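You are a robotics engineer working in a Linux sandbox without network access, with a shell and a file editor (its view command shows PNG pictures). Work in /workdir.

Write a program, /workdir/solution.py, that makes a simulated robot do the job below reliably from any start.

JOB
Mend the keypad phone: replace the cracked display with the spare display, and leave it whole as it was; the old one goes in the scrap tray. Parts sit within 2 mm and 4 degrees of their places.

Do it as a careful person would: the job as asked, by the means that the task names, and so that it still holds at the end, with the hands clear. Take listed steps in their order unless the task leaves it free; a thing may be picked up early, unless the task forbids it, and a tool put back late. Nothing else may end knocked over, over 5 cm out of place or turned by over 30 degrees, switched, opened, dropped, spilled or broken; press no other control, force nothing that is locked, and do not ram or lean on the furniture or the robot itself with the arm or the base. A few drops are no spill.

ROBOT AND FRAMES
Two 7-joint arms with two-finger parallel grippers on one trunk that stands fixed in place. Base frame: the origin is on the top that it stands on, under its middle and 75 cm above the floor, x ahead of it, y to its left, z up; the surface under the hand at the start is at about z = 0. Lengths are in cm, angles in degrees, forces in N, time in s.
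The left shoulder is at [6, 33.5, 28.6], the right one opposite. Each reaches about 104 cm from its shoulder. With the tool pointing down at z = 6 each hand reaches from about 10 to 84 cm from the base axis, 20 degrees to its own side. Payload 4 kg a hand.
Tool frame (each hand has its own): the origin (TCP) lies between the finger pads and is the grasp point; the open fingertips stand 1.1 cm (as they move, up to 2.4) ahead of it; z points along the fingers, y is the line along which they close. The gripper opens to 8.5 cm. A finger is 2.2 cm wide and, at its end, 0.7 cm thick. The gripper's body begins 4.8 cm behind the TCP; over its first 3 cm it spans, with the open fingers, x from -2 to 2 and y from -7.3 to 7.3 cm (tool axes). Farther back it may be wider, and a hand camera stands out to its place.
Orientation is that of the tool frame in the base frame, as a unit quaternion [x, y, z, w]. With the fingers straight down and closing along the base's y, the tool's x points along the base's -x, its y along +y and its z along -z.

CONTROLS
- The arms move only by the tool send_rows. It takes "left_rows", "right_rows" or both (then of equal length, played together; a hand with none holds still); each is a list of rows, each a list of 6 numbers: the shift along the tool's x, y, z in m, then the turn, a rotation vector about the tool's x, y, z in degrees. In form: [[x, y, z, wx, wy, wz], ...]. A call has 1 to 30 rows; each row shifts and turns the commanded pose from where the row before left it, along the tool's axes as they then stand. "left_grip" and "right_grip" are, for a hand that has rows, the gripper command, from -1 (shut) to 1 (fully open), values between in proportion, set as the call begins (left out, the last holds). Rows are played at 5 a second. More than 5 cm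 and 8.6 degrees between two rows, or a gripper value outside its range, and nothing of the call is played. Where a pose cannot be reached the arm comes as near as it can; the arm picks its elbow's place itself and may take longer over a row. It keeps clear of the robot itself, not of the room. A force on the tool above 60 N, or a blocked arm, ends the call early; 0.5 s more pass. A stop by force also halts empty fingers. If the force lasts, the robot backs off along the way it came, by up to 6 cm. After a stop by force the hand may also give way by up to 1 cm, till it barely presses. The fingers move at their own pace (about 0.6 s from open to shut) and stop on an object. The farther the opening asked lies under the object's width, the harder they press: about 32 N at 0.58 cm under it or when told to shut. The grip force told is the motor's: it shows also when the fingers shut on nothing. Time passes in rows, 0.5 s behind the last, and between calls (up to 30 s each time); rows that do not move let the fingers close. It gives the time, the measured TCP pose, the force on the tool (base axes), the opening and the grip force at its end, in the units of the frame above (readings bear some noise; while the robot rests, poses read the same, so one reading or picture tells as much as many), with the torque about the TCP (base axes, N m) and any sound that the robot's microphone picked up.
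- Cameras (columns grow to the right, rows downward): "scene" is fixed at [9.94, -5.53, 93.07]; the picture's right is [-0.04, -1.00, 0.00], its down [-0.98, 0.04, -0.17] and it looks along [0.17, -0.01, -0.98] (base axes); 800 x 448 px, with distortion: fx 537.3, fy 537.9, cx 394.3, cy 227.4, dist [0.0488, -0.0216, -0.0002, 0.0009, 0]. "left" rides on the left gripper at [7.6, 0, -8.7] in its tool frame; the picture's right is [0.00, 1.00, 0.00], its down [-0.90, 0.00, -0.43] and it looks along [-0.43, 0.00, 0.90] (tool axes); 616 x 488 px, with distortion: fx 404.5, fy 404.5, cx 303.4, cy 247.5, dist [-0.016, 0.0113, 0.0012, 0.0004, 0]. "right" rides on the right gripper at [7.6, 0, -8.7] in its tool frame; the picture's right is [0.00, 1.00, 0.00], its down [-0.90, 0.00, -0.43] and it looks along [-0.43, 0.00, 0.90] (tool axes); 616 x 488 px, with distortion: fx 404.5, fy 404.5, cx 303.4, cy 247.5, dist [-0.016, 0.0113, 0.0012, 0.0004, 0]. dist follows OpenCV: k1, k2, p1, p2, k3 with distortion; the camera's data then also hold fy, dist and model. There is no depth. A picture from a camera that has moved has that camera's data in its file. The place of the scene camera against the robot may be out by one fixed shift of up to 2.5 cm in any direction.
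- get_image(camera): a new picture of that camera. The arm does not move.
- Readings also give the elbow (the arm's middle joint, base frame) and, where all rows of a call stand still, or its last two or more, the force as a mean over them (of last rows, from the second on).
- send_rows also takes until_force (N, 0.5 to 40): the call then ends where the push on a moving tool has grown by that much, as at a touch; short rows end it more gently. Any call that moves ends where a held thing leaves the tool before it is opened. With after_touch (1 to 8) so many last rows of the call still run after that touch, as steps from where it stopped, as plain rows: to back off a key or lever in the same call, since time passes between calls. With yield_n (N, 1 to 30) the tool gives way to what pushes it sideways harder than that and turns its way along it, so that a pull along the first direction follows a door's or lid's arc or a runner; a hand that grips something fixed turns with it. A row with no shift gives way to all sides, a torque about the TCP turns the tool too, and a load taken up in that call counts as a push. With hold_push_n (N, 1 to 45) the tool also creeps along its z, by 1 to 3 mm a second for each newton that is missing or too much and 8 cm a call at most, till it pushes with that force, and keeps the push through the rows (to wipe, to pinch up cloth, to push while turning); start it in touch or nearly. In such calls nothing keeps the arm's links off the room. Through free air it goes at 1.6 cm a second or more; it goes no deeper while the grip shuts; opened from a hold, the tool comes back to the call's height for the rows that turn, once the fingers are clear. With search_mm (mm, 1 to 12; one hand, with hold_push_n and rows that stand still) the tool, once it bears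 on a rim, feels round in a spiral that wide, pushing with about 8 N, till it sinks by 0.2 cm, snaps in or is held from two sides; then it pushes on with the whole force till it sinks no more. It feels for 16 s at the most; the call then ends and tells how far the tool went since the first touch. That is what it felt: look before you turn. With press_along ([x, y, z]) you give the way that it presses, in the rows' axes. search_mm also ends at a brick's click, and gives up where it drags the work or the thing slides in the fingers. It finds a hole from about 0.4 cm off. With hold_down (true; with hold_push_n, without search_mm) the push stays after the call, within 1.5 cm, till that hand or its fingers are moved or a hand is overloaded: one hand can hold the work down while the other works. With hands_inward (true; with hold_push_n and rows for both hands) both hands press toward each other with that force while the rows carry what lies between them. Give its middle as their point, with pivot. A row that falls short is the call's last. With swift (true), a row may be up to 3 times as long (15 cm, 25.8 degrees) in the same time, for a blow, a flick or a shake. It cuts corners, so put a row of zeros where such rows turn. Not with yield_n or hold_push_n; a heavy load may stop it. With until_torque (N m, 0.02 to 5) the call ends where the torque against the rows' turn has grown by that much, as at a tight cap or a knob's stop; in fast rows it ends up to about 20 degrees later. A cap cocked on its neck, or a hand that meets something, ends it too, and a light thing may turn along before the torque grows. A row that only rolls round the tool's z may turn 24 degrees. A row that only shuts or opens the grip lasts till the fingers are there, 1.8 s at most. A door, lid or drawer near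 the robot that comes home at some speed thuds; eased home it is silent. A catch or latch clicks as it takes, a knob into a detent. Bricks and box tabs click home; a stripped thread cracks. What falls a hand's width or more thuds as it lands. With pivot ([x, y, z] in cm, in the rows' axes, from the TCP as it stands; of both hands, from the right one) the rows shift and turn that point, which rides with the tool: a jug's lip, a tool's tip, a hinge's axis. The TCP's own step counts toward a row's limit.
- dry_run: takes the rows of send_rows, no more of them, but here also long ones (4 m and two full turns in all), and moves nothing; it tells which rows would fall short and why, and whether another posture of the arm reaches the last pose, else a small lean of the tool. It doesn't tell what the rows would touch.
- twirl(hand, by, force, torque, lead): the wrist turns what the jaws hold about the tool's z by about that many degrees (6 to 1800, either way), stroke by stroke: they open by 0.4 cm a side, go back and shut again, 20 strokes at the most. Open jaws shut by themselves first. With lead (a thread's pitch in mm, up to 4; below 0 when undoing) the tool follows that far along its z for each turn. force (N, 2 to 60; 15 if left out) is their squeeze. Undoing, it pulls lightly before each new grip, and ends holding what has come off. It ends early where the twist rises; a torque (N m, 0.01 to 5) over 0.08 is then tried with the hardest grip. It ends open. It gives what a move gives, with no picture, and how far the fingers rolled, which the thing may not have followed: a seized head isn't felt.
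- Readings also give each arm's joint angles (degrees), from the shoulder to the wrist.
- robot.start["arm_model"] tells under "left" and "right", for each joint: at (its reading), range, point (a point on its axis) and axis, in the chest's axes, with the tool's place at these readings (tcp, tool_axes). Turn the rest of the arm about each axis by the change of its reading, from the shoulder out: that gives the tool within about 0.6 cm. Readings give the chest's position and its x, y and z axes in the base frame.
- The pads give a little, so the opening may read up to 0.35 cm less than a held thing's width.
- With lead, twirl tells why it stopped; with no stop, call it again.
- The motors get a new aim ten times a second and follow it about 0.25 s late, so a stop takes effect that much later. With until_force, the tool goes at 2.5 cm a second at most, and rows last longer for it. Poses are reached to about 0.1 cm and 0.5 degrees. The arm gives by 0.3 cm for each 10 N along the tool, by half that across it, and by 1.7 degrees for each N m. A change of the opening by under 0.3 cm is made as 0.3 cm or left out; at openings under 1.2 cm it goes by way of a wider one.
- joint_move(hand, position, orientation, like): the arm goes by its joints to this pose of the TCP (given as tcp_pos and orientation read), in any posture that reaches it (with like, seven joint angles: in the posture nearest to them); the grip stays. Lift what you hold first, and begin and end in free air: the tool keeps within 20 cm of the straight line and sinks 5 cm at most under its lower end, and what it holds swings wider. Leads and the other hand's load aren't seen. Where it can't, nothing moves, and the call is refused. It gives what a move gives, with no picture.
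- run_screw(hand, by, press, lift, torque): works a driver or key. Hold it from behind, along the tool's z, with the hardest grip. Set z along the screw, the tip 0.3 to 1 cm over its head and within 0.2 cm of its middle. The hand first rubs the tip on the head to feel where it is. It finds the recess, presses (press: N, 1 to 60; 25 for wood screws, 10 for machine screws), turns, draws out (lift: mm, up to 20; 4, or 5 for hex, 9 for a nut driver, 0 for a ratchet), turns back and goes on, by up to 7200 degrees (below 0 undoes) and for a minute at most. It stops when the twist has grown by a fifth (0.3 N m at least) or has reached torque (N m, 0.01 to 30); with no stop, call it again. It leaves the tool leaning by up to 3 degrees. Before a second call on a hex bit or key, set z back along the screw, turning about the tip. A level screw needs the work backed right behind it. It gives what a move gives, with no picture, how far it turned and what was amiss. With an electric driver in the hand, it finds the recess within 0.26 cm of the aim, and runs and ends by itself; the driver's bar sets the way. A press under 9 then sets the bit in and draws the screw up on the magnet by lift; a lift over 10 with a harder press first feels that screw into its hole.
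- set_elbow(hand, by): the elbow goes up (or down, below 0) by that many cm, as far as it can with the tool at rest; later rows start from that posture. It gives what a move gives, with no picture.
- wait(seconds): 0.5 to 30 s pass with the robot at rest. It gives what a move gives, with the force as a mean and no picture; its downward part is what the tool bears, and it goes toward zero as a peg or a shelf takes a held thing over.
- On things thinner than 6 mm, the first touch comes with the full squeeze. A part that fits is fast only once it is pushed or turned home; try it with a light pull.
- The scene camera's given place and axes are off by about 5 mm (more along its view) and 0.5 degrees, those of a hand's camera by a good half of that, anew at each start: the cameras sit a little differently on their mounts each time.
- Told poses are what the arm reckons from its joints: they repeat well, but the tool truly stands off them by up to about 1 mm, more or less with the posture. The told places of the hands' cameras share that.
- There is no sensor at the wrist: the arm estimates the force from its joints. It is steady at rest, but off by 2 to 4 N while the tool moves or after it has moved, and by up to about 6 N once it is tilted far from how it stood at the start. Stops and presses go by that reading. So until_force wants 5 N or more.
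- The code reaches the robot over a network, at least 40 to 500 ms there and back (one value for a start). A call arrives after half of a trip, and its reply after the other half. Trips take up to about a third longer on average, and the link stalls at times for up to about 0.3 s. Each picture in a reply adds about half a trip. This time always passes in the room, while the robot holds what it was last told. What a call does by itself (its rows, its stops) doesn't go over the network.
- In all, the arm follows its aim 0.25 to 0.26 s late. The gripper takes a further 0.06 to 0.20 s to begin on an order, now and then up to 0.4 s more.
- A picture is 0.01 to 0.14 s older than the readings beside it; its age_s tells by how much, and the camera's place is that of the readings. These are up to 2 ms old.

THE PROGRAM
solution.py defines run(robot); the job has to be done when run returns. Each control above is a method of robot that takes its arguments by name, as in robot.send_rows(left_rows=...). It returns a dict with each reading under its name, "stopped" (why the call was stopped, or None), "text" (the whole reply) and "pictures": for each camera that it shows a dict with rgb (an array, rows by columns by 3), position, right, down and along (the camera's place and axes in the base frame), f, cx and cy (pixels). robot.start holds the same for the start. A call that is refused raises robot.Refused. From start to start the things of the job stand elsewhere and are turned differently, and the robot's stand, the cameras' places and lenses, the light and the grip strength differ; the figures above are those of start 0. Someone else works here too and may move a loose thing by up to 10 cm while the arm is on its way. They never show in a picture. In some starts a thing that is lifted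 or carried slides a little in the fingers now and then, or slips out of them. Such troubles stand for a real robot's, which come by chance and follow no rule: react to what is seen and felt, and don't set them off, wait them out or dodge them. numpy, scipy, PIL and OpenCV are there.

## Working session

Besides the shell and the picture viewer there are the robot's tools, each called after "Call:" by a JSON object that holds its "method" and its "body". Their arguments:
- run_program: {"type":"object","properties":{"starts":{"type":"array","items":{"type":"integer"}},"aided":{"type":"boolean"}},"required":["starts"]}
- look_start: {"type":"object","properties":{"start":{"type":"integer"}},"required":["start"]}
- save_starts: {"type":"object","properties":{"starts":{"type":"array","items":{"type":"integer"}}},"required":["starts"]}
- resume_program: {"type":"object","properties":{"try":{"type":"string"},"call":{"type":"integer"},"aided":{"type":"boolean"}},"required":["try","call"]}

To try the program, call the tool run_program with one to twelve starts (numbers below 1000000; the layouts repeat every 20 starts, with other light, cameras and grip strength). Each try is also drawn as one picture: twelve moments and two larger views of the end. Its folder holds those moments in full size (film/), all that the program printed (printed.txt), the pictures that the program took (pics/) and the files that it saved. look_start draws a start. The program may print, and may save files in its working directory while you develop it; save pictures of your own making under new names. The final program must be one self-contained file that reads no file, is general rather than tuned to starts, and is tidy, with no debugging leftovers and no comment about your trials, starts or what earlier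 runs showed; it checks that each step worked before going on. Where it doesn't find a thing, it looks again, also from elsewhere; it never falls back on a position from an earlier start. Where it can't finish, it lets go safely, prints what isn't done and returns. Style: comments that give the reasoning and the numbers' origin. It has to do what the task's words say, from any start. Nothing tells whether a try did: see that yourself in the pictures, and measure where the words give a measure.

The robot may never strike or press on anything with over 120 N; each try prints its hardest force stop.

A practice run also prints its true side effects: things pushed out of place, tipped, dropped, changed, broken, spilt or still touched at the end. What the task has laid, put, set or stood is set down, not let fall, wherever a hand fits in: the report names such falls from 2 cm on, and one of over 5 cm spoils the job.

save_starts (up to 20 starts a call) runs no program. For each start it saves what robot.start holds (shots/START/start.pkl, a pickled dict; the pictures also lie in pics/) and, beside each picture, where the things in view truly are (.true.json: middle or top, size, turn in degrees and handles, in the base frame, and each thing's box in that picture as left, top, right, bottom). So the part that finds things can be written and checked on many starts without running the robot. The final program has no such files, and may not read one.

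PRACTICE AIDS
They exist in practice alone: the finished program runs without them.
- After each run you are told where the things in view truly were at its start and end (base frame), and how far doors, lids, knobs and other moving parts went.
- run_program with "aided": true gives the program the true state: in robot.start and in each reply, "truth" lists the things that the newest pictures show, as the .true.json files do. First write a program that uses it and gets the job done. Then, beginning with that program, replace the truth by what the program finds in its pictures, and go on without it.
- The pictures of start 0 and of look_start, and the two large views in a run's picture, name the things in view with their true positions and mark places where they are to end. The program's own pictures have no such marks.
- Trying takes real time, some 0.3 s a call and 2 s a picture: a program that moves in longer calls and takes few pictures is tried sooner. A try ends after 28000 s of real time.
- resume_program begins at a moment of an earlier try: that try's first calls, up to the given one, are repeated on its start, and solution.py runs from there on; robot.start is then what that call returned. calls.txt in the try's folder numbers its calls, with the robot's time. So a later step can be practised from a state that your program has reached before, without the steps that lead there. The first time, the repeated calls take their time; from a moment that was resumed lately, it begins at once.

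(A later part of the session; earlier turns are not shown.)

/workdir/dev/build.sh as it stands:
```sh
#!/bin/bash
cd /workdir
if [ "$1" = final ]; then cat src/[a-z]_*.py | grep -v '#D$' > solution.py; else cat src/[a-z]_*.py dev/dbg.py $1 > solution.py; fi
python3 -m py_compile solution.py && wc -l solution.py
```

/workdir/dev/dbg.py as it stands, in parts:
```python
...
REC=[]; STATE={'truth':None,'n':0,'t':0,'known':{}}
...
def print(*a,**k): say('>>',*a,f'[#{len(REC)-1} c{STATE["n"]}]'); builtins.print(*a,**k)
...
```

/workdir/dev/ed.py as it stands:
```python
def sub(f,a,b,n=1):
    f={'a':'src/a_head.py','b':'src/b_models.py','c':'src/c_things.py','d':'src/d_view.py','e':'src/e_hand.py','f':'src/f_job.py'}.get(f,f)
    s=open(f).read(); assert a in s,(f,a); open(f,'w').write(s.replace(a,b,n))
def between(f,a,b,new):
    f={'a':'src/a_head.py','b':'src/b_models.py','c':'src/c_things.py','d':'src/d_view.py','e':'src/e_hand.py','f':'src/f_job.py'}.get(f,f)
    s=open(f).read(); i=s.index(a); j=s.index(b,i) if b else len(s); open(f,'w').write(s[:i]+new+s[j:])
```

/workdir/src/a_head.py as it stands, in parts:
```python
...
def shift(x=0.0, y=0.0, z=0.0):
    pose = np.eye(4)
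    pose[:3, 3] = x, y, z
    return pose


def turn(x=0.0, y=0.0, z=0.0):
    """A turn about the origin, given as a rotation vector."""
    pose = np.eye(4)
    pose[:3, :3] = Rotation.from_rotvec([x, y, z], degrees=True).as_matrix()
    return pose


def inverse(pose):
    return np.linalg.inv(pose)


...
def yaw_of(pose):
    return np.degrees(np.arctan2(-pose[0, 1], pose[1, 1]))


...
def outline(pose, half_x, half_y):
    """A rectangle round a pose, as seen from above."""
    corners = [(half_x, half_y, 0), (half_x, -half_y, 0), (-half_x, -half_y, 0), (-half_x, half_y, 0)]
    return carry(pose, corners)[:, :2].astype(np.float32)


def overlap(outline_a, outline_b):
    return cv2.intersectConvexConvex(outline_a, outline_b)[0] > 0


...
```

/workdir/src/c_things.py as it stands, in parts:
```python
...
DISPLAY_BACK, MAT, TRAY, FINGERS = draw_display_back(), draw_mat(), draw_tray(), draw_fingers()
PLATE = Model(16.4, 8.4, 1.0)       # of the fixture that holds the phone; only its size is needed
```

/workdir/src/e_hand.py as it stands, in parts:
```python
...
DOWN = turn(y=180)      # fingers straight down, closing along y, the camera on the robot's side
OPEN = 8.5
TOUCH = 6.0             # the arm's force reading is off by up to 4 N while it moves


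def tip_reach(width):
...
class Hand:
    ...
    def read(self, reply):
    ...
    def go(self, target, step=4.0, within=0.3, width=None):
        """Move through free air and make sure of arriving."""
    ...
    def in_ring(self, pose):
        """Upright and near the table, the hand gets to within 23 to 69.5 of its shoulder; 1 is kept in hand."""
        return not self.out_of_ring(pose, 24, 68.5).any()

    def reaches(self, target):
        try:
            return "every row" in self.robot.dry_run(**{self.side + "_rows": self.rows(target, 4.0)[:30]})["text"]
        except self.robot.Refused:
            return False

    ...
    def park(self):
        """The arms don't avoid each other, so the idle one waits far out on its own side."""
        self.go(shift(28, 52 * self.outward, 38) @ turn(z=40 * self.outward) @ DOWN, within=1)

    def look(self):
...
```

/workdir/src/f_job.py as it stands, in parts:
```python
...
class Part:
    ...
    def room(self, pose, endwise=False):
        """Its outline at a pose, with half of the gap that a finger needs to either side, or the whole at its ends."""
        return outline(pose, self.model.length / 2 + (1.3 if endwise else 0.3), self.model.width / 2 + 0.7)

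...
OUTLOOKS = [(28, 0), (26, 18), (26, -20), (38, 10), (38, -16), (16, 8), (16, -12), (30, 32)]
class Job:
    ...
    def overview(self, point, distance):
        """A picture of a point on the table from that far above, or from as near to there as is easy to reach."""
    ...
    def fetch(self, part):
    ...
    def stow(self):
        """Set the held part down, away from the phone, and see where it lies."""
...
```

```bash
cd /workdir; cat > /tmp/e1.py <<'EOF'
exec(open('/workdir/dev/ed.py').read())
sub('e','''        self.go(shift(28, 52 * self.outward, 38) @ turn(z=40 * self.outward) @ DOWN, within=1)
''','''        place = shift(28, 52 * self.outward, 38) @ turn(z=40 * self.outward) @ DOWN
        self.go(place, within=1)
        if self.side == "right":    # it may stand with its elbow in and its wrist wound up, with little way left
            with suppress(self.robot.Refused):
                self.read(self.robot.joint_move(hand=self.side, position=place[:3, 3].tolist(), like=ELBOW_OUT,
                                                orientation=Rotation.from_matrix(place[:3, :3]).as_quat().tolist()))
                self.aim = self.tool
''')
sub('e','''TOUCH = 6.0             # the arm's force reading is off by up to 4 N while it moves
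''','''TOUCH = 6.0             # the arm's force reading is off by up to 4 N while it moves
ELBOW_OUT = [-50, 35, -90, 115, 35, 70, 130]    # the right arm's joints in a posture that reaches the whole work
''')
EOF
python3 /tmp/e1.py
cat > /tmp/xbez.py <<'EOF'

# ---- experiment: lay the bezel at random free places and take overviews of it
def _run(robot):
    job=Job(robot)
    def tr(f,*a):
        for _ in range(6):
            try: return f(*a)
            except Trouble as t: print('trouble',t)
    tr(job.get_ready)
    for part in job.stack[:0:-1]: tr(job.take_off,part)
    rng=np.random.default_rng(int(abs(job.tray[0,3])*1000))
    _fp=job.free_place
    def fp(part):
        hand=job.hand
        level = shift(*job.phone[:2, 3], job.table) @ turn(z=yaw_of(job.phone))
        blocked = [PLATE.outline(level, 1.0), TRAY.outline(job.tray, 1.2), MAT.outline(job.mat,0.5)] + job.taken
        blocked += [o.room(o.pose) for o in job.stack + [job.cracked] if o is not part]
        for _ in range(500):
            g=shift(rng.uniform(14,37),rng.uniform(-24,25),job.table)@turn(z=rng.uniform(-30,30))
            place=g@shift(z=part.model.height)
            if not any(overlap(part.room(g),o) for o in blocked) and hand.in_ring(place) and hand.reaches(place@inverse(hand.hold)): return place
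        return _fp(part)
    for k in range(3):
        p=job.bezel.pose[:2,3]
        a=rng.uniform(0,2*np.pi); r=rng.uniform(3,9); near=p+r*np.array([np.cos(a),np.sin(a)])
        for pt,d,rad in [(near,19,11),(near,30,18)]+[(o,32,20) for o in OUTLOOKS if np.hypot(*(p-o))<19]:
            job.overview(pt,d)
            REC[-1]['test']=dict(pt=np.array(pt),rad=rad,table=job.table,phone=job.phone.copy(),bezel=job.bezel.pose.copy(),mat=job.mat.copy(),tray=job.tray.copy(),others={q.name:q.pose.copy() for q in (job.spare,job.keypad,job.cover)})
        if k<2:
            job.free_place=fp
            def again():
                job.fetch(job.bezel); job.stow()
            tr(again)
EOF
dev/build.sh /tmp/xbez.py
```

```text
1343 solution.py
```

Call:
{"method": "run_program", "body": {"starts": [173,350,20,41,62,83,104,125,146,167,8,29], "aided": true}}

```text
start 173: the program ran to its end; ended at 210 s after 148 calls; force stops 0; side effects: none; picture: runs/045_start173/film.png
truly, at the start (base frame, cm): spare display middle [15.1, 6.7, 1.3], turned -70.0 degrees; keypad middle [21.2, -5.0, 2.3], turned -90.0 degrees; display bezel middle [26.3, -5.0, 2.2], turned -90.0 degrees; phone cover middle [23.8, -5.0, 2.2], turned -90.0 degrees; cracked display middle [26.5, -5.0, 2.2], turned -90.0 degrees; scrap top [13.5, -17.5, 0.4], turned -80.0 degrees; leaflet middle [52.7, -0.7, 13.3], turned -92.0 degrees
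truly, at the end (base frame, cm): spare display middle [15.1, 6.6, 1.3], turned -70.0 degrees; keypad middle [23.8, -14.0, 0.4], turned -90.0 degrees; display bezel middle [32.0, -23.8, 0.2], turned -89.0 degrees; phone cover middle [23.9, 7.5, 1.1], turned -71.0 degrees; cracked display middle [26.5, -5.0, 2.2], turned -90.0 degrees; scrap top [13.5, -17.5, 0.4], turned -80.0 degrees; leaflet middle [52.7, -0.7, 13.3], turned -92.0 degrees; keypad phone middle [23.8, -5.0, 1.5], turned -90.0 degrees; scrap tray middle [13.5, -17.5, 1.1], turned -80.0 degrees; parts mat middle [18.7, 12.7, 0.6], turned -70.0 degrees
END calls 148 pictures 45 t 210.0

start 350: the program ran to its end; ended at 215 s after 169 calls; force stops 0; side effects: none; picture: runs/045_start350/film.png
truly, at the start (base frame, cm): spare display middle [19.6, 14.8, 1.3], turned -121.0 degrees; keypad middle [26.2, -5.0, 2.3], turned -90.0 degrees; display bezel middle [31.3, -5.0, 2.2], turned -90.0 degrees; phone cover middle [28.8, -5.0, 2.2], turned -90.0 degrees; cracked display middle [31.5, -5.0, 2.2], turned -90.0 degrees; scrap top [34.1, -21.2, 0.4], turned -109.0 degrees; parts mat middle [26.6, 15.8, 0.6], turned -121.0 degrees; leaflet middle [57.2, -12.4, 13.3], turned -94.0 degrees; keypad phone middle [28.8, -5.0, 1.5], turned -90.0 degrees; scrap tray middle [34.1, -21.2, 1.1], turned -109.0 degrees; shield can middle [44.5, 47.2, 1.2], turned -90.0 degrees
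truly, at the end (base frame, cm): spare display middle [19.6, 14.8, 1.3], turned -121.0 degrees; keypad middle [27.2, 7.8, 1.4], turned -121.0 degrees; display bezel middle [20.9, 3.9, 0.2], turned -105.0 degrees; phone cover middle [32.1, 18.8, 1.4], turned -121.0 degrees; cracked display middle [31.5, -5.0, 2.2], turned -90.0 degrees; scrap top [34.1, -21.2, 0.4], turned -109.0 degrees; keypad phone middle [28.8, -5.0, 1.5], turned -90.0 degrees; scrap tray middle [34.1, -21.2, 1.1], turned -109.0 degrees; parts mat middle [26.6, 15.8, 0.6], turned -121.0 degrees; leaflet middle [57.2, -12.4, 13.3], turned -94.0 degrees
trouble the cover slipped out of the fingers
END calls 169 pictures 52 t 214.7

start 20: the program ran to its end; ended at 245 s after 155 calls; force stops 0; side effects: none; picture: runs/045_start20/film.png
truly, at the start (base frame, cm): spare display middle [26.5, 11.3, 1.3], turned -86.0 degrees; keypad middle [26.2, -5.0, 2.3], turned -90.0 degrees; display bezel middle [31.3, -5.0, 2.2], turned -90.0 degrees; phone cover middle [28.8, -5.0, 2.2], turned -90.0 degrees; cracked display middle [31.5, -5.0, 2.2], turned -90.0 degrees; scrap top [27.6, -21.6, 0.4], turned -90.0 degrees; leaflet middle [57.3, -4.9, 13.3], turned -97.0 degrees; parts mat middle [31.6, 16.2, 0.6], turned -86.0 degrees; scrap tray middle [27.6, -21.6, 1.1], turned -90.0 degrees; keypad phone middle [28.8, -5.0, 1.5], turned -90.0 degrees
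truly, at the end (base frame, cm): spare display middle [26.5, 11.3, 1.3], turned -86.0 degrees; keypad middle [36.8, 10.0, 1.4], turned -86.0 degrees; display bezel middle [16.1, -15.7, 0.2], turned -67.0 degrees; phone cover middle [34.5, 21.8, 1.4], turned -85.0 degrees; cracked display middle [31.5, -5.0, 2.2], turned -90.0 degrees; scrap top [27.6, -21.6, 0.4], turned -90.0 degrees; keypad phone middle [28.8, -5.0, 1.5], turned -90.0 degrees; scrap tray middle [27.6, -21.6, 1.1], turned -90.0 degrees; parts mat middle [31.6, 16.2, 0.6], turned -86.0 degrees
END calls 155 pictures 45 t 244.3

start 41: the program ran to its end; ended at 193 s after 156 calls; force stops 0; side effects: none; picture: runs/045_start41/film.png
truly, at the start (base frame, cm): spare display middle [21.8, 12.2, 1.3], turned -85.0 degrees; keypad middle [26.2, -5.0, 2.3], turned -90.0 degrees; display bezel middle [31.3, -5.0, 2.2], turned -90.0 degrees; phone cover middle [28.8, -5.0, 2.2], turned -90.0 degrees; cracked display middle [31.5, -5.0, 2.2], turned -90.0 degrees; scrap top [25.2, -22.2, 0.4], turned -66.0 degrees; leaflet middle [55.9, -4.3, 13.3], turned -85.0 degrees; keypad phone middle [28.8, -5.0, 1.5], turned -90.0 degrees; parts mat middle [26.9, 17.1, 0.6], turned -85.0 degrees; scrap tray middle [25.2, -22.2, 1.1], turned -66.0 degrees
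truly, at the end (base frame, cm): spare display middle [21.8, 12.2, 1.3], turned -85.0 degrees; keypad middle [32.0, 10.8, 1.4], turned -85.0 degrees; display bezel middle [35.2, 4.3, 0.2], turned -67.0 degrees; phone cover middle [29.6, 22.6, 1.4], turned -85.0 degrees; cracked display middle [31.5, -5.0, 2.2], turned -90.0 degrees; scrap top [25.2, -22.2, 0.4], turned -66.0 degrees; parts mat middle [26.9, 17.1, 0.5], turned -85.0 degrees; keypad phone middle [28.8, -5.0, 1.5], turned -90.0 degrees; leaflet middle [55.9, -4.3, 13.3], turned -85.0 degrees; scrap tray middle [25.2, -22.2, 1.1], turned -66.0 degrees; shield can middle [44.5, 47.2, 1.2], turned -90.0 degrees
END calls 156 pictures 49 t 192.3

start 62: the program ran to its end; ended at 456 s after 241 calls; force stops 0; side effects: none; picture: runs/045_start62/film.png
truly, at the start (base frame, cm): spare display middle [33.1, 9.1, 1.3], turned -69.0 degrees; keypad middle [26.2, -5.0, 2.3], turned -90.0 degrees; display bezel middle [31.3, -5.0, 2.2], turned -90.0 degrees; phone cover middle [28.8, -5.0, 2.2], turned -90.0 degrees; cracked display middle [31.5, -5.0, 2.2], turned -90.0 degrees; scrap top [23.1, -17.0, 0.4], turned -87.0 degrees; leaflet middle [60.5, -11.3, 13.3], turned -91.0 degrees; parts mat middle [36.6, 15.3, 0.6], turned -69.0 degrees; keypad phone middle [28.8, -5.0, 1.5], turned -90.0 degrees; scrap tray middle [23.1, -17.0, 1.1], turned -87.0 degrees
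truly, at the end (base frame, cm): spare display middle [33.1, 9.1, 1.3], turned -69.0 degrees; keypad middle [43.4, 10.6, 1.4], turned -69.0 degrees; display bezel middle [36.5, -20.3, 0.2], turned -120.0 degrees; phone cover middle [37.7, 21.4, 1.4], turned -69.0 degrees; cracked display middle [32.9, -5.4, 2.3], turned -72.0 degrees; scrap top [23.1, -17.0, 0.4], turned -87.0 degrees; scrap tray middle [23.1, -17.0, 1.1], turned -87.0 degrees; keypad phone middle [28.8, -5.0, 1.5], turned -90.0 degrees; parts mat middle [36.6, 15.3, 0.6], turned -69.0 degrees
trouble the keypad slipped out of the fingers
trouble a finger landed on something beside the bezel
trouble a finger landed on something beside the bezel
trouble the fingers closed badly on the bezel
trouble the bezel can't be made out from close by
trouble the bezel can't be made out from close by
trouble the bezel slipped out of the fingers
END calls 241 pictures 74 t 455.4

start 83: the program ran to its end; ended at 223 s after 166 calls; force stops 0; side effects: none; picture: runs/045_start83/film.png
truly, at the start (base frame, cm): spare display middle [24.4, 11.6, 1.3], turned -93.0 degrees; keypad middle [26.2, -5.0, 2.3], turned -90.0 degrees; display bezel middle [31.3, -5.0, 2.2], turned -90.0 degrees; phone cover middle [28.8, -5.0, 2.2], turned -90.0 degrees; cracked display middle [31.5, -5.0, 2.2], turned -90.0 degrees; scrap top [17.2, -18.3, 0.4], turned -65.0 degrees; parts mat middle [30.1, 15.8, 0.6], turned -93.0 degrees; leaflet middle [55.1, -7.4, 13.3], turned -90.0 degrees; keypad phone middle [28.8, -5.0, 1.5], turned -90.0 degrees; scrap tray middle [17.2, -18.3, 1.1], turned -65.0 degrees; shield can middle [44.5, 47.2, 1.2], turned -90.0 degrees
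truly, at the end (base frame, cm): spare display middle [24.4, 11.6, 1.3], turned -93.0 degrees; keypad middle [34.3, 8.9, 1.4], turned -93.0 degrees; display bezel middle [27.8, -17.2, 0.2], turned -70.0 degrees; phone cover middle [33.5, 21.0, 1.4], turned -92.0 degrees; cracked display middle [31.5, -5.0, 2.2], turned -90.0 degrees; scrap top [17.2, -18.3, 0.4], turned -65.0 degrees; scrap tray middle [17.2, -18.3, 1.1], turned -65.0 degrees; keypad phone middle [28.8, -5.0, 1.5], turned -90.0 degrees; parts mat middle [30.1, 15.8, 0.6], turned -93.0 degrees; leaflet middle [55.1, -7.4, 13.3], turned -90.0 degrees
trouble the bezel slipped out of the fingers
END calls 166 pictures 50 t 222.8

start 104: the program ran to its end; ended at 257 s after 149 calls; force stops 0; side effects: none; picture: runs/045_start104/film.png
truly, at the start (base frame, cm): spare display middle [19.0, 9.1, 1.3], turned -90.0 degrees; keypad middle [26.2, -5.0, 2.3], turned -90.0 degrees; display bezel middle [31.3, -5.0, 2.2], turned -90.0 degrees; phone cover middle [28.8, -5.0, 2.2], turned -90.0 degrees; cracked display middle [31.5, -5.0, 2.2], turned -90.0 degrees; scrap top [21.2, -19.0, 0.4], turned -103.0 degrees; leaflet middle [57.6, 1.8, 13.3], turned -90.0 degrees; parts mat middle [24.5, 13.6, 0.6], turned -90.0 degrees; keypad phone middle [28.8, -5.0, 1.5], turned -90.0 degrees; scrap tray middle [21.2, -19.0, 1.1], turned -103.0 degrees
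truly, at the end (base frame, cm): spare display middle [19.0, 9.1, 1.3], turned -90.0 degrees; keypad middle [29.1, 7.0, 1.4], turned -90.0 degrees; display bezel middle [32.7, -15.1, 0.2], turned -90.0 degrees; phone cover middle [27.7, 18.8, 1.4], turned -90.0 degrees; cracked display middle [31.5, -4.9, 2.2], turned -90.0 degrees; scrap top [21.2, -19.0, 0.4], turned -103.0 degrees; scrap tray middle [21.2, -19.0, 1.1], turned -103.0 degrees; keypad phone middle [28.8, -5.0, 1.5], turned -90.0 degrees; parts mat middle [24.5, 13.6, 0.6], turned -90.0 degrees
END calls 149 pictures 45 t 256.4

start 125: the program ran to its end; ended at 196 s after 166 calls; force stops 0; side effects: none; picture: runs/045_start125/film.png
truly, at the start (base frame, cm): spare display middle [20.8, 6.7, 1.3], turned -73.0 degrees; keypad middle [26.2, -5.0, 2.3], turned -90.0 degrees; display bezel middle [31.3, -5.0, 2.2], turned -90.0 degrees; phone cover middle [28.8, -5.0, 2.2], turned -90.0 degrees; cracked display middle [31.5, -5.0, 2.2], turned -90.0 degrees; scrap top [36.4, -19.7, 0.4], turned -91.0 degrees; leaflet middle [55.9, -7.6, 13.3], turned -88.0 degrees; scrap tray middle [36.4, -19.7, 1.1], turned -91.0 degrees; keypad phone middle [28.8, -5.0, 1.5], turned -90.0 degrees
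truly, at the end (base frame, cm): spare display middle [20.8, 6.7, 1.3], turned -73.0 degrees; keypad middle [31.0, 7.6, 1.4], turned -72.0 degrees; display bezel middle [15.4, -10.6, 0.2], turned -105.0 degrees; phone cover middle [26.1, 18.6, 1.4], turned -72.0 degrees; cracked display middle [31.5, -5.0, 2.2], turned -90.0 degrees; scrap top [36.4, -19.7, 0.4], turned -91.0 degrees; keypad phone middle [28.8, -5.0, 1.5], turned -90.0 degrees; scrap tray middle [36.4, -19.7, 1.1], turned -91.0 degrees; parts mat middle [24.8, 12.6, 0.6], turned -73.0 degrees; leaflet middle [55.9, -7.6, 13.3], turned -88.0 degrees
trouble the bezel slipped out of the fingers
END calls 166 pictures 51 t 195.9

start 146: the program ran to its end; ended at 182 s after 148 calls; force stops 0; side effects: none; picture: runs/045_start146/film.png
truly, at the start (base frame, cm): spare display middle [20.4, 11.8, 1.3], turned -115.0 degrees; keypad middle [21.2, -5.0, 2.3], turned -90.0 degrees; display bezel middle [26.3, -5.0, 2.2], turned -90.0 degrees; phone cover middle [23.8, -5.0, 2.2], turned -90.0 degrees; cracked display middle [26.5, -5.0, 2.2], turned -90.0 degrees; scrap top [23.3, -16.3, 0.4], turned 104.0 degrees; leaflet middle [53.6, -1.7, 13.3], turned -86.0 degrees; parts mat middle [27.3, 13.5, 0.6], turned -115.0 degrees; keypad phone middle [23.8, -5.0, 1.5], turned -90.0 degrees; scrap tray middle [23.3, -16.3, 1.1], turned 104.0 degrees
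truly, at the end (base frame, cm): spare display middle [20.4, 11.8, 1.3], turned -115.0 degrees; keypad middle [28.7, 5.7, 1.4], turned -115.0 degrees; display bezel middle [34.2, -18.6, 0.2], turned -95.0 degrees; phone cover middle [32.4, 16.9, 1.4], turned -115.0 degrees; cracked display middle [26.5, -5.0, 2.2], turned -90.0 degrees; scrap top [23.3, -16.3, 0.4], turned 104.0 degrees; scrap tray middle [23.3, -16.3, 1.1], turned 104.0 degrees; leaflet middle [53.6, -1.7, 13.3], turned -86.0 degrees; keypad phone middle [23.8, -5.0, 1.5], turned -90.0 degrees; parts mat middle [27.3, 13.5, 0.6], turned -115.0 degrees
END calls 148 pictures 44 t 181.4

start 167: the program ran to its end; ended at 188 s after 151 calls; force stops 0; side effects: none; picture: runs/045_start167/film.png
truly, at the start (base frame, cm): spare display middle [25.3, 6.3, 1.3], turned -92.0 degrees; keypad middle [26.2, -5.0, 2.3], turned -90.0 degrees; display bezel middle [31.3, -5.0, 2.2], turned -90.0 degrees; phone cover middle [28.8, -5.0, 2.2], turned -90.0 degrees; cracked display middle [31.5, -5.0, 2.2], turned -90.0 degrees; scrap top [21.5, -19.6, 0.4], turned -55.0 degrees; leaflet middle [56.7, -7.2, 13.3], turned -84.0 degrees; parts mat middle [30.9, 10.7, 0.6], turned -92.0 degrees; keypad phone middle [28.8, -5.0, 1.5], turned -90.0 degrees; scrap tray middle [21.5, -19.6, 1.1], turned -55.0 degrees
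truly, at the end (base frame, cm): spare display middle [25.3, 6.3, 1.3], turned -92.0 degrees; keypad middle [35.3, 3.9, 1.4], turned -92.0 degrees; display bezel middle [14.2, -3.8, 0.2], turned -89.0 degrees; phone cover middle [34.3, 15.9, 1.4], turned -91.0 degrees; cracked display middle [31.5, -5.0, 2.2], turned -90.0 degrees; scrap top [21.5, -19.6, 0.4], turned -55.0 degrees; scrap tray middle [21.5, -19.6, 1.1], turned -55.0 degrees; keypad phone middle [28.8, -5.0, 1.5], turned -90.0 degrees; parts mat middle [30.9, 10.7, 0.6], turned -92.0 degrees; leaflet middle [56.7, -7.2, 13.3], turned -84.0 degrees
END calls 151 pictures 46 t 188.1

start 8: the program ran to its end; ended at 194 s after 155 calls; force stops 0; side effects: none; picture: runs/045_start8/film.png
truly, at the start (base frame, cm): spare display middle [11.8, 9.7, 1.3], turned -101.0 degrees; keypad middle [21.2, -5.0, 2.3], turned -90.0 degrees; display bezel middle [26.3, -5.0, 2.2], turned -90.0 degrees; phone cover middle [23.8, -5.0, 2.2], turned -90.0 degrees; cracked display middle [26.5, -5.0, 2.2], turned -90.0 degrees; scrap top [28.4, -26.2, 0.4], turned -70.0 degrees; leaflet middle [52.8, 0.1, 13.3], turned -90.0 degrees; scrap tray middle [28.4, -26.2, 1.1], turned -70.0 degrees; keypad phone middle [23.8, -5.0, 1.5], turned -90.0 degrees; parts mat middle [18.1, 13.1, 0.6], turned -101.0 degrees
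truly, at the end (base frame, cm): spare display middle [11.8, 9.7, 1.3], turned -101.0 degrees; keypad middle [23.9, -14.0, 0.4], turned -90.0 degrees; display bezel middle [35.6, -12.8, 0.2], turned -118.0 degrees; phone cover middle [19.8, 6.0, 1.1], turned -102.0 degrees; cracked display middle [26.5, -5.0, 2.2], turned -90.0 degrees; scrap top [28.4, -26.2, 0.4], turned -70.0 degrees; scrap tray middle [28.4, -26.2, 1.1], turned -70.0 degrees; leaflet middle [52.8, 0.1, 13.3], turned -90.0 degrees; keypad phone middle [23.8, -5.0, 1.5], turned -90.0 degrees; parts mat middle [18.1, 13.1, 0.6], turned -101.0 degrees
END calls 155 pictures 48 t 193.5

start 29: the program ran to its end; ended at 223 s after 153 calls; force stops 0; side effects: none; picture: runs/045_start29/film.png
truly, at the start (base frame, cm): spare display middle [19.7, 5.2, 1.3], turned -86.0 degrees; keypad middle [26.2, -5.0, 2.3], turned -90.0 degrees; display bezel middle [31.3, -5.0, 2.2], turned -90.0 degrees; phone cover middle [28.8, -5.0, 2.2], turned -90.0 degrees; cracked display middle [31.5, -5.0, 2.2], turned -90.0 degrees; scrap top [22.9, -24.6, 0.4], turned -97.0 degrees; leaflet middle [55.3, -13.6, 13.3], turned -93.0 degrees; parts mat middle [24.9, 10.0, 0.6], turned -86.0 degrees; keypad phone middle [28.8, -5.0, 1.5], turned -90.0 degrees; scrap tray middle [22.9, -24.6, 1.1], turned -97.0 degrees
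truly, at the end (base frame, cm): spare display middle [19.7, 5.2, 1.3], turned -86.0 degrees; keypad middle [29.9, 3.7, 1.4], turned -87.0 degrees; display bezel middle [29.5, 23.6, 0.2], turned -63.0 degrees; phone cover middle [27.7, 15.5, 1.4], turned -86.0 degrees; cracked display middle [31.5, -4.9, 2.2], turned -90.0 degrees; scrap top [22.9, -24.6, 0.4], turned -97.0 degrees; shield can middle [44.5, 47.2, 1.2], turned -90.0 degrees; aerial module middle [35.9, 51.4, 1.3], turned -90.0 degrees; short cover plate middle [26.1, 51.2, 1.2], turned -90.0 degrees; parts mat middle [35.3, 53.0, 0.6], turned -90.0 degrees; parts mat middle [24.9, 10.0, 0.6], turned -86.0 degrees; card reader middle [44.5, 52.6, 1.2], turned -90.0 degrees; side key module middle [35.9, 56.2, 1.3], turned -90.0 degrees; keypad phone middle [28.8, -5.0, 1.5], turned -90.0 degrees
END calls 153 pictures 47 t 222.6
```

```bash
cd /workdir; grep -v "      mv" runs/045_start62/log.txt | cut -c1-220 | sed -n 1,170p
```

```text
  calibrate [ 0.304  0.062 -0.029 -0.253  0.021  0.141] 0.84
  calibrate [ 0.306  0.064 -0.031 -0.256  0.026  0.156] 0.86
    #2 c11 COVER ['0.99/1.00', '0.99/1.00', '0.98/1.00']
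    #3 c13 MAT ['0.98/0.81', '0.71/0.80', '0.38/0.70']
    #4 c15 MAT ['0.98/0.89', '0.73/0.96', '0.24/0.85']
    #5 c17 DISPLAY ['0.97/1.00', '0.97/1.00', '0.97/1.00']
    #6 c19 TRAY ['0.97/0.83', '0.83/0.73', '0.55/1.00']
    #7 c21 TRAY ['0.98/1.00', '0.39/1.00', '0.23/1.00']
    #8 c23 COVER ['0.98/1.00', '0.98/1.00', '0.98/1.00']
  located cover [28.83  -5.045  2.633 -0.31  -0.017 -0.128] TRUE [28.8, -5.0, 2.2] 0 t0
mat [36.62  15.184  0.202  0.     0.    20.984] tray [  22.976  -17.111    2.051   -0.      -0.    -177.348] spare [33.121  9.1    1.489 -0.022 -0.111 20.995] table 0.044202864002173436
    #9 c25 COVER ['0.98/1.00', '0.96/1.00', '0.96/1.00']
  located cover [28.809 -5.089  2.672 -0.097  0.08  -0.127] TRUE [28.8, -5.0, 2.2] 0 t0
    #9 c25 PHONE ['0.89/0.36', '0.21/0.51', '0.16/0.35']
  on phone [-0.026 -0.     0.023 -0.075  0.157 -0.052] phone [28.836 -5.089  2.01  -0.023 -0.077 -0.075]
  first heights [0.042 0.035 0.01  0.003]
  at grip 0 0 0.0 [ 0.009  0.019 -0.068 -0.115  0.    -0.127] False [-1.  -1.3  0.7]
  gripped 4.99 32.7 [-1.2 -1.1  1.1]
    < heard: pop >
    #10 c31 COVER ['0.96/0.95', '0.95/0.95', '0.95/0.95']
  hold [-0.013 -0.01  -0.093 -0.266 -0.035 -0.191] 4.99  TRUE [28.8, -4.9, 3.8] 0 t0
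    #11 c34 COVER ['0.95/0.95', '0.95/0.95', '0.95/0.95']
  hold [-0.005 -0.002 -0.118 -0.321 -0.226 -0.196] 4.99  TRUE [37.8, 21.3, 3.8] 21 t0
  lowered True [-0.048  0.011 -0.091 -0.15  -0.198  0.201] [-0.1 -0.3  2.1]
    #12 c41 COVER ['0.91/1.00', '0.91/1.00', '0.83/1.00']
  located cover [37.803 21.224  1.788  0.388 -0.353 20.942] TRUE [37.7, 21.3, 1.4] 21 t0
    #13 c44 KEYPAD ['0.97/1.00', '0.97/1.00', '0.97/1.00']
  located keypad [26.117 -5.032  2.723 -0.312  0.103 -0.081] TRUE [26.2, -4.9, 2.3] 0 t0
    #13 c44 PHONE ['0.95/0.54', '0.95/0.54', '0.95/0.54']
  on phone [ 0.008  0.021  0.016 -0.295 -0.035  0.007] phone [28.738 -5.058  1.955 -0.017  0.137 -0.089]
  first heights [0.025 0.004 0.028 0.007]
  at grip 0 0 0.0 [-0.053 -0.058 -0.058  0.114 -0.229 -0.081] False [-0.3  0.1  0.7]
  gripped 3.65 31.9 [-1.   0.   0.4]
    #14 c50 KEYPAD ['0.93/0.91', '0.92/0.91', '0.92/0.91']
  hold [-0.054 -0.002 -0.034  0.325  0.345 -0.   ] 3.65  TRUE [26.2, -5.0, 3.7] 0 t0
>> trouble the keypad slipped out of the fingers [#14 c52]
    #15 c55 KEYPAD ['0.98/1.00', '0.98/1.00', '0.61/1.00']
    #16 c57 KEYPAD ['0.97/1.00', '0.97/1.00', '0.97/1.00']
    flat? [34.494  2.145  0.801  0.278 -0.074  3.453] 0.95 0.9441255518436846
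  located keypad [34.494  2.145  0.801  0.278 -0.074  3.453] TRUE [34.4, 2.3, 0.6] 4 t3
  at grip 1 0 0.0 [-0.005 -0.006  0.009 -0.162 -0.005  0.129] False [-0.4 -0.7  1.6]
  gripped 4.44 31.2 [-2.1  0.6  4.8]
    #17 c64 KEYPAD ['0.82/0.93', '0.81/0.93', '0.26/0.79']
  hold [-0.003  0.163 -0.257  4.814  0.714 -0.142] 4.56  TRUE [34.6, 2.3, 3.8] 4 t4
    #18 c68 KEYPAD ['0.87/0.79', '0.87/0.79', '0.87/0.79']
  hold [-0.004  0.155 -0.247  4.7    0.509 -0.132] 4.39  TRUE [43.4, 10.7, 3.9] 21 t1
  lowered True [ 0.012 -0.025 -0.007 -0.154  0.064 -0.015] [-0.6 -0.4  1. ]
    #19 c75 KEYPAD ['0.98/1.00', '0.98/1.00', '0.98/1.00']
  located keypad [43.422 10.548  1.79  -0.15   0.038 21.222] TRUE [43.4, 10.6, 1.4] 21 t0
    #20 c77 BEZEL ['0.98/1.00', '0.98/1.00', '0.98/1.00']
  located bezel [31.526 -5.099  2.454  0.197 -0.373  0.145] TRUE [31.2, -5.0, 2.2] 0 t0
    #20 c77 PHONE ['0.97/1.00', '0.97/1.00', '0.97/1.00']
  on phone [ 0.003 -0.004  0.001  0.145 -0.394  0.019] phone [28.828 -5.1    2.011  0.052  0.021  0.126]
  first heights [-0.021 -0.011  0.013  0.024]
  at grip 0 0 0.0 [ 0.036  0.039  0.036 -0.115 -0.    -0.199] False [ 0.3 -0.8  3. ]
  gripped 4.27 33.1 [ 0.8 -0.2  2.8]
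    < heard: pop >
    #21 c83 BEZEL ['0.93/0.78', '0.75/0.80', '0.65/0.78']
  hold [-0.017  0.007 -0.015 -0.072  0.299 -0.194] 4.27  TRUE [31.3, -5.0, 3.5] 0 t0
    #22 c86 BEZEL ['0.83/0.78', '0.83/0.78', '0.83/0.78']
  hold [-0.003 -0.001 -0.019  0.148 -0.375  0.018] 4.27  TRUE [40.9, 16.0, 3.6] 21 t1
  lowered True [-0.018 -0.001 -0.087  0.127  0.026  0.122] [-0.8  0.3  1.8]
    #23 c93 BEZEL ['0.98/1.00', '0.98/1.00', '0.98/1.00']
  located bezel [41.224 16.006  1.394 -0.2   -0.119 20.764] TRUE [40.9, 16.0, 1.2] 21 t0
    #28 c104 BEZEL ['0.98/1.00', '0.98/1.00', '0.98/1.00']
  located bezel [41.214 15.969  1.395  0.001 -0.056 20.768] TRUE [40.9, 16.0, 1.2] 21 t0
  at grip 0 0 0.0 [ 0.019 -0.067 -0.083  0.     0.     0.036] False [-1.2 -0.8  1.6]
  gripped 4.32 32.6 [-0.7 -0.6  1.3]
    #29 c110 BEZEL ['0.83/0.79', '0.83/0.79', '0.83/0.79']
  hold [-0.04  -0.003  0.041  0.781  0.056  0.324] 4.32  TRUE [40.9, 15.9, 3.7] 21 t1
    #30 c113 BEZEL ['0.87/0.79', '0.87/0.79', '0.32/0.79']
  hold [-0.063 -0.005  0.056  0.298  0.599  0.373] 4.32  TRUE [34.7, -15.2, 3.6] -17 t0
  lowered True [ 0.028 -0.031 -0.059  0.087  0.078 -0.142] [-1.9  0.7  1.9]
    #31 c120 BEZEL ['0.92/1.00', '0.91/1.00', '0.86/1.00']
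  located bezel [ 35.033 -15.291   0.427  -0.212  -0.302 -17.274] TRUE [34.8, -15.1, 0.2] -17 t0
    #37 c133 BEZEL ['0.91/1.00', '0.91/1.00', '0.91/1.00']
  located bezel [ 35.036 -15.316   0.416  -0.317  -0.333 -17.182] TRUE [34.8, -15.1, 0.2] -17 t0
  at grip 0 0 0.0 [-0.003 -0.097 -0.312  0.436 -0.182  0.196] False [-1.9  1.4  5.8]
>> trouble a finger landed on something beside the bezel [#37 c135]
    #38 c138 BEZEL ['0.32/1.00', '0.31/0.99', '0.30/1.00']
    #39 c141 BEZEL ['0.70/0.79', '0.65/0.78', '0.61/0.92']
    #40 c143 BEZEL ['0.63/1.00', '0.59/1.00', '0.59/1.00']
  located bezel [31.723 -4.882  1.651 -0.455  1.32   0.043] TRUE [36.5, -20.3, 0.2] -30 t0
  at grip 1 0 0.0 [ 0.038  0.003 -0.609 -0.081 -0.081  0.048] True [-0.6  0.1  3. ]
>> trouble a finger landed on something beside the bezel [#40 c146]
    #41 c149 BEZEL ['0.65/1.00', '0.65/1.00', '0.64/1.00']
    flat? [32.503 -5.06   0.535 -0.019  0.01   0.116] 0.45 0.85
    flat? [32.36  -5.057  0.724  0.016 -0.02   0.2  ] 0.43 0.85
  located bezel [32.199 -5.061  0.685 -0.478 -6.205 -0.144] TRUE [36.5, -20.3, 0.2] -30 t0
    #42 c151 BEZEL ['0.63/1.00', '0.63/1.00', '0.62/1.00']
  located bezel [32.746 -5.061  0.62  -0.227 -0.836  0.177] TRUE [36.5, -20.3, 0.2] -30 t0
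    #43 c153 BEZEL ['0.60/1.00', '0.59/1.00', '0.58/1.00']
    #44 c156 BEZEL ['0.72/1.00', '0.72/1.00', '0.72/1.00']
    #45 c158 BEZEL ['0.67/0.99', '0.56/1.00', '0.55/1.00']
    flat? [31.761 -3.498  0.482 -0.027  0.08  92.274] 0.48 0.85
    flat? [31.747 -3.763  0.784  0.051 -0.001 92.751] 0.46 0.85
  located bezel [ 31.526  -5.498   3.398 -17.957  22.683  92.231] TRUE [36.5, -20.3, 0.2] -30 t0
    #46 c161 BEZEL ['0.62/1.00', '0.61/1.00', '0.56/1.00']
    flat? [31.366 -3.85   0.484 -0.012 -0.022 93.228] 0.47 0.85
    flat? [31.602 -4.223  0.783 -0.023  0.001 93.554] 0.51 0.85
  located bezel [ 31.538  -5.455   3.348 -17.05   23.637  92.753] TRUE [36.5, -20.3, 0.2] -30 t0
  at grip 0 0 0.0 [-0.006 -0.03   0.047  0.261  0.174 -0.133] False [-1.3  1.2  2. ]
  gripped 3.65 1.0 [-0.5 -0.7  3.3]
>> trouble the fingers closed badly on the bezel [#46 c165]
    #47 c168 BEZEL ['0.74/1.00', '0.61/1.00', '0.57/1.00']
    flat? [31.021 -3.559  0.478 -0.064  0.062 91.811] 0.56 0.85
    flat? [31.061 -3.263  0.782 -0.052  0.059 91.578] 0.57 0.85
  located bezel [ 31.248  -4.029   1.627 -17.943  24.241  92.741] TRUE [36.5, -20.3, 0.2] -30 t0
    #48 c170 BEZEL ['0.58/1.00', '0.56/1.00', '0.53/1.00']
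    #49 c173 BEZEL ['0.70/1.00', '0.69/1.00', '0.69/1.00']
  CHANGE HANDS
  calibrate [ 0.019  0.001  0.313  0.073 -0.009  0.009] 0.84
  calibrate [ 0.02  -0.001  0.313  0.065 -0.002 -0.009] 0.81
    #52 c182 BEZEL ['0.51/1.00', '0.49/1.00', '0.49/1.00']
    #53 c185 BEZEL ['0.72/1.00', '0.70/1.00', '0.61/1.00']
    #54 c187 BEZEL ['0.69/1.00', '0.62/1.00', '0.61/1.00']
    flat? [ 29.967  -5.004   0.487   0.221  -0.024 179.962] 0.48 0.85
    flat? [  30.195   -4.737    0.798   -0.189   -0.042 -179.945] 0.59 0.85
  located bezel [ 30.638  -4.813   1.344 -20.651  -1.418 177.689] TRUE [36.5, -20.3, 0.2] -30 t0
  CHANGE HANDS
    #55 c194 BEZEL ['0.55/1.00', '0.52/1.00', '0.49/1.00']
>> trouble the bezel can't be made out from close by [#55 c194]
    #56 c197 BEZEL ['0.66/1.00', '0.65/1.00', '0.65/1.00']
    #57 c199 BEZEL ['0.59/1.00', '0.51/1.00', '0.50/1.00']
    #58 c202 BEZEL ['0.68/1.00', '0.64/1.00', '0.64/1.00']
    #59 c204 BEZEL ['0.67/1.00', '0.62/1.00', '0.62/1.00']
    flat? [  29.832   -4.749    0.508   -0.297   -0.006 -179.923] 0.7 0.85
    flat? [  29.98    -5.038    0.761    0.324    0.029 -179.927] 0.48 0.85
  located bezel [ 30.584  -4.866   1.482 -22.415  -0.95  177.653] TRUE [36.5, -20.3, 0.2] -30 t0
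    #60 c206 BEZEL ['0.56/1.00', '0.55/1.00', '0.55/1.00']
    #61 c209 BEZEL ['0.68/1.00', '0.67/1.00', '0.67/1.00']
    #62 c211 BEZEL ['0.70/1.00', '0.63/1.00', '0.63/1.00']
    flat? [ 29.802  -5.106   0.493   0.008  -0.001 179.815] 0.6 0.85
    flat? [  30.045   -4.812    0.792   -0.175   -0.036 -179.975] 0.56 0.85
  located bezel [ 30.618  -4.915   1.471 -20.291  -2.386 177.447] TRUE [36.5, -20.3, 0.2] -30 t0
    #63 c213 BEZEL ['0.57/1.00', '0.50/1.00', '0.50/1.00']
>> trouble the bezel can't be made out from close by [#63 c213]
    #64 c216 BEZEL ['0.65/1.00', '0.64/1.00', '0.64/1.00']
    #65 c218 BEZEL ['0.65/1.00', '0.63/1.00', '0.62/1.00']
    flat? [ 30.778  -5.017   0.482  -0.01   -0.019 176.911] 0.45 0.85
    flat? [ 30.593  -5.084   0.789   0.072  -0.046 177.651] 0.43 0.85
  located bezel [ 31.696  -5.085   2.406  28.895 -11.586 173.041] TRUE [36.5, -20.3, 0.2] -30 t0
    #66 c221 BEZEL ['0.69/1.00', '0.69/1.00', '0.64/0.92']
    flat? [ 30.472  -5.149   0.482  -0.06   -0.041 175.756] 0.45 0.85
    flat? [ 30.585  -4.992   0.785   0.055   0.048 178.339] 0.47 0.85
  located bezel [ 31.735  -5.091   2.457  27.986  -5.514 175.545] TRUE [36.5, -20.3, 0.2] -30 t0
  at grip 0 0 0.08 [ 0.01  -0.039  0.058  0.097 -0.078 -0.104] False [-2.1  0.6  1.2]
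  gripped 4.32 33.5 [-1.9 -2.4  2.8]
>> trouble the bezel slipped out of the fingers [#66 c226]
```

```bash
cd /workdir; grep -n "#37 c133" runs/045_start62/log.txt; awk '/#31 c120/,/#39 c141/' runs/045_start62/log.txt | cut -c1-200; sed -n 130,140p runs/045_start62/calls.txt | cut -c1-200; cat dev/v.py; python3 dev/v.py 045_start62 36 37 38 39
```

```text
155:    #37 c133 BEZEL ['0.91/1.00', '0.91/1.00', '0.91/1.00']
    #31 c120 BEZEL ['0.92/1.00', '0.91/1.00', '0.86/1.00']
  located bezel [ 35.033 -15.291   0.427  -0.212  -0.302 -17.274] TRUE [34.8, -15.1, 0.2] -17 t0
      mv [-0.053  0.005 -3.8   -0.091 -0.068  0.261] err [ 0.06   0.023  0.063 -0.    -0.    -0.   ] [-0.1 -1.3 -0.2] 
      mv [ -3.268  -0.324  -0.216   0.115   0.115 -17.248] err [ 0.03  -0.003  0.034 -0.229  0.115  0.344] [-1.   0.   0.2] 
      mv [  0.146   0.014 -11.01    0.069  -0.034  -0.103] err [ 0.022 -0.033 -0.066  0.     0.     0.344] [-0.4 -0.6  0.3] 
      mv [11.875 16.595 -1.98  -0.    -0.    -0.103] err [ 0.05   0.01   0.074  0.115 -0.344 -0.229] [ 0.  -0.7 -0.2] 
      mv [  2.009 -20.001  -0.014  -0.034   0.103   0.069] err [ 0.01  -0.08   0.144 -0.458  0.115 -0.229] [-1.3  0.9  0.9] 
      mv [-12.008   4.01   -0.041   0.138  -0.034   0.069] err [ 0.     0.    -0.016  0.     0.229  0.   ] [-1.6 -0.2  0.7] 
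      mv [ 0.946  0.709 17.015 -0.01  -0.068 17.274] err [-0.03  -0.042  0.015 -0.261 -0.192  0.105] [-0.3 -0.6  1.4] 
    #37 c133 BEZEL ['0.91/1.00', '0.91/1.00', '0.91/1.00']
  located bezel [ 35.036 -15.316   0.416  -0.317  -0.333 -17.182] TRUE [34.8, -15.1, 0.2] -17 t0
      mv [ 0.002 -0.015  3.283  0.078  0.058 -0.122] err [ 0.014  0.023  0.058  0.113 -0.017  0.178] [-0.7 -0.7  0.8] 
      mv [-0.004 -0.006  0.803 -0.034  0.005 -0.053] err [-0.003 -0.097 -0.312  0.436 -0.182  0.196] [-1.9  1.4  5.8] 
  at grip 0 0 0.0 [-0.003 -0.097 -0.312  0.436 -0.182  0.196] False [-1.9  1.4  5.8]
>> trouble a finger landed on something beside the bezel [#37 c135]
      mv [-0.012 -0.029 -3.823  0.     0.     0.   ] err [-0.051  0.071  0.253 -0.096  0.131 -0.   ] [-0.4 -0.3 -0.1] 
      mv [ 0.055  0.027 -0.225 -0.34   0.051 -0.196] err [ 0.065  0.018  0.025 -0.357 -0.062 -0.275] [-0.8 -1.1  1. ] 
    #38 c138 BEZEL ['0.32/1.00', '0.31/0.99', '0.30/1.00']
      mv [ 0.044  0.02  -3.827 -0.25  -0.043 -0.192] err [ 0.025  0.013  0.035  0.    -0.     0.   ] [ 1.  -1.2  0.7] 
      mv [ -1.89    0.532  -0.195   0.345   0.115 -16.908] err [ 0.036  0.006 -0.026 -0.229 -0.115 -0.229] [-0.5 -0.5  0.6] 
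    #39 c141 BEZEL ['0.70/0.79', '0.65/0.78', '0.61/0.92']
130 196.7 s send_rows
131 197.0 s get_image
132 199.0 s send_rows
133 199.4 s get_image
134 201.4 s send_rows
135 203.7 s send_rows
136 204.7 s send_rows
137 205.7 s send_rows
138 206.0 s get_image
139 208.4 s send_rows
140 209.9 s send_rows
# usage: v.py run k [k...]  -> /tmp/a.png with best fits overlaid
exec(open('/workdir/dev/use.py').read())
R=rec(sys.argv[1]); ims=[]
raw='raw' in sys.argv; full='full' in sys.argv
for k in [int(a) for a in sys.argv[2:] if a.lstrip('-').isdigit()]:
    e=R[k]; v=rview(e)
    items=[(model_of(n),f[0][0]) for n,f in e['finds'] if f]
    print(k,[(n,show(f[0][0]),round(f[0][1],2)) for n,f in e['finds'] if f])
    if raw: ims.append(e['pic']['rgb'])
    else: ims.append(overlay(v,items,1 if full else 3,crop=not full))
sheet(ims,min(len(ims),2 if len(ims)<=4 else 3),1,'/tmp/a.png')
36 []
37 [('BEZEL', array([ 35.036, -15.316,   0.416,  -0.317,  -0.333, -17.182]), np.float64(0.91))]
38 [('BEZEL', array([ 36.788, -16.893,   0.146,   1.488,  -1.272, -12.919]), np.float64(0.32))]
39 [('BEZEL', array([31.35 , -4.675,  1.9  ,  2.989,  3.064,  1.576]), np.float64(0.7))]
```

```bash
cd /workdir; python3 dev/v.py 045_start62 37 38 39 40 full
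```

```text
37 [('BEZEL', array([ 35.036, -15.316,   0.416,  -0.317,  -0.333, -17.182]), np.float64(0.91))]
38 [('BEZEL', array([ 36.788, -16.893,   0.146,   1.488,  -1.272, -12.919]), np.float64(0.32))]
39 [('BEZEL', array([31.35 , -4.675,  1.9  ,  2.989,  3.064,  1.576]), np.float64(0.7))]
40 [('BEZEL', array([31.723, -4.882,  1.651, -0.455,  1.32 ,  0.043]), np.float64(0.63))]
```

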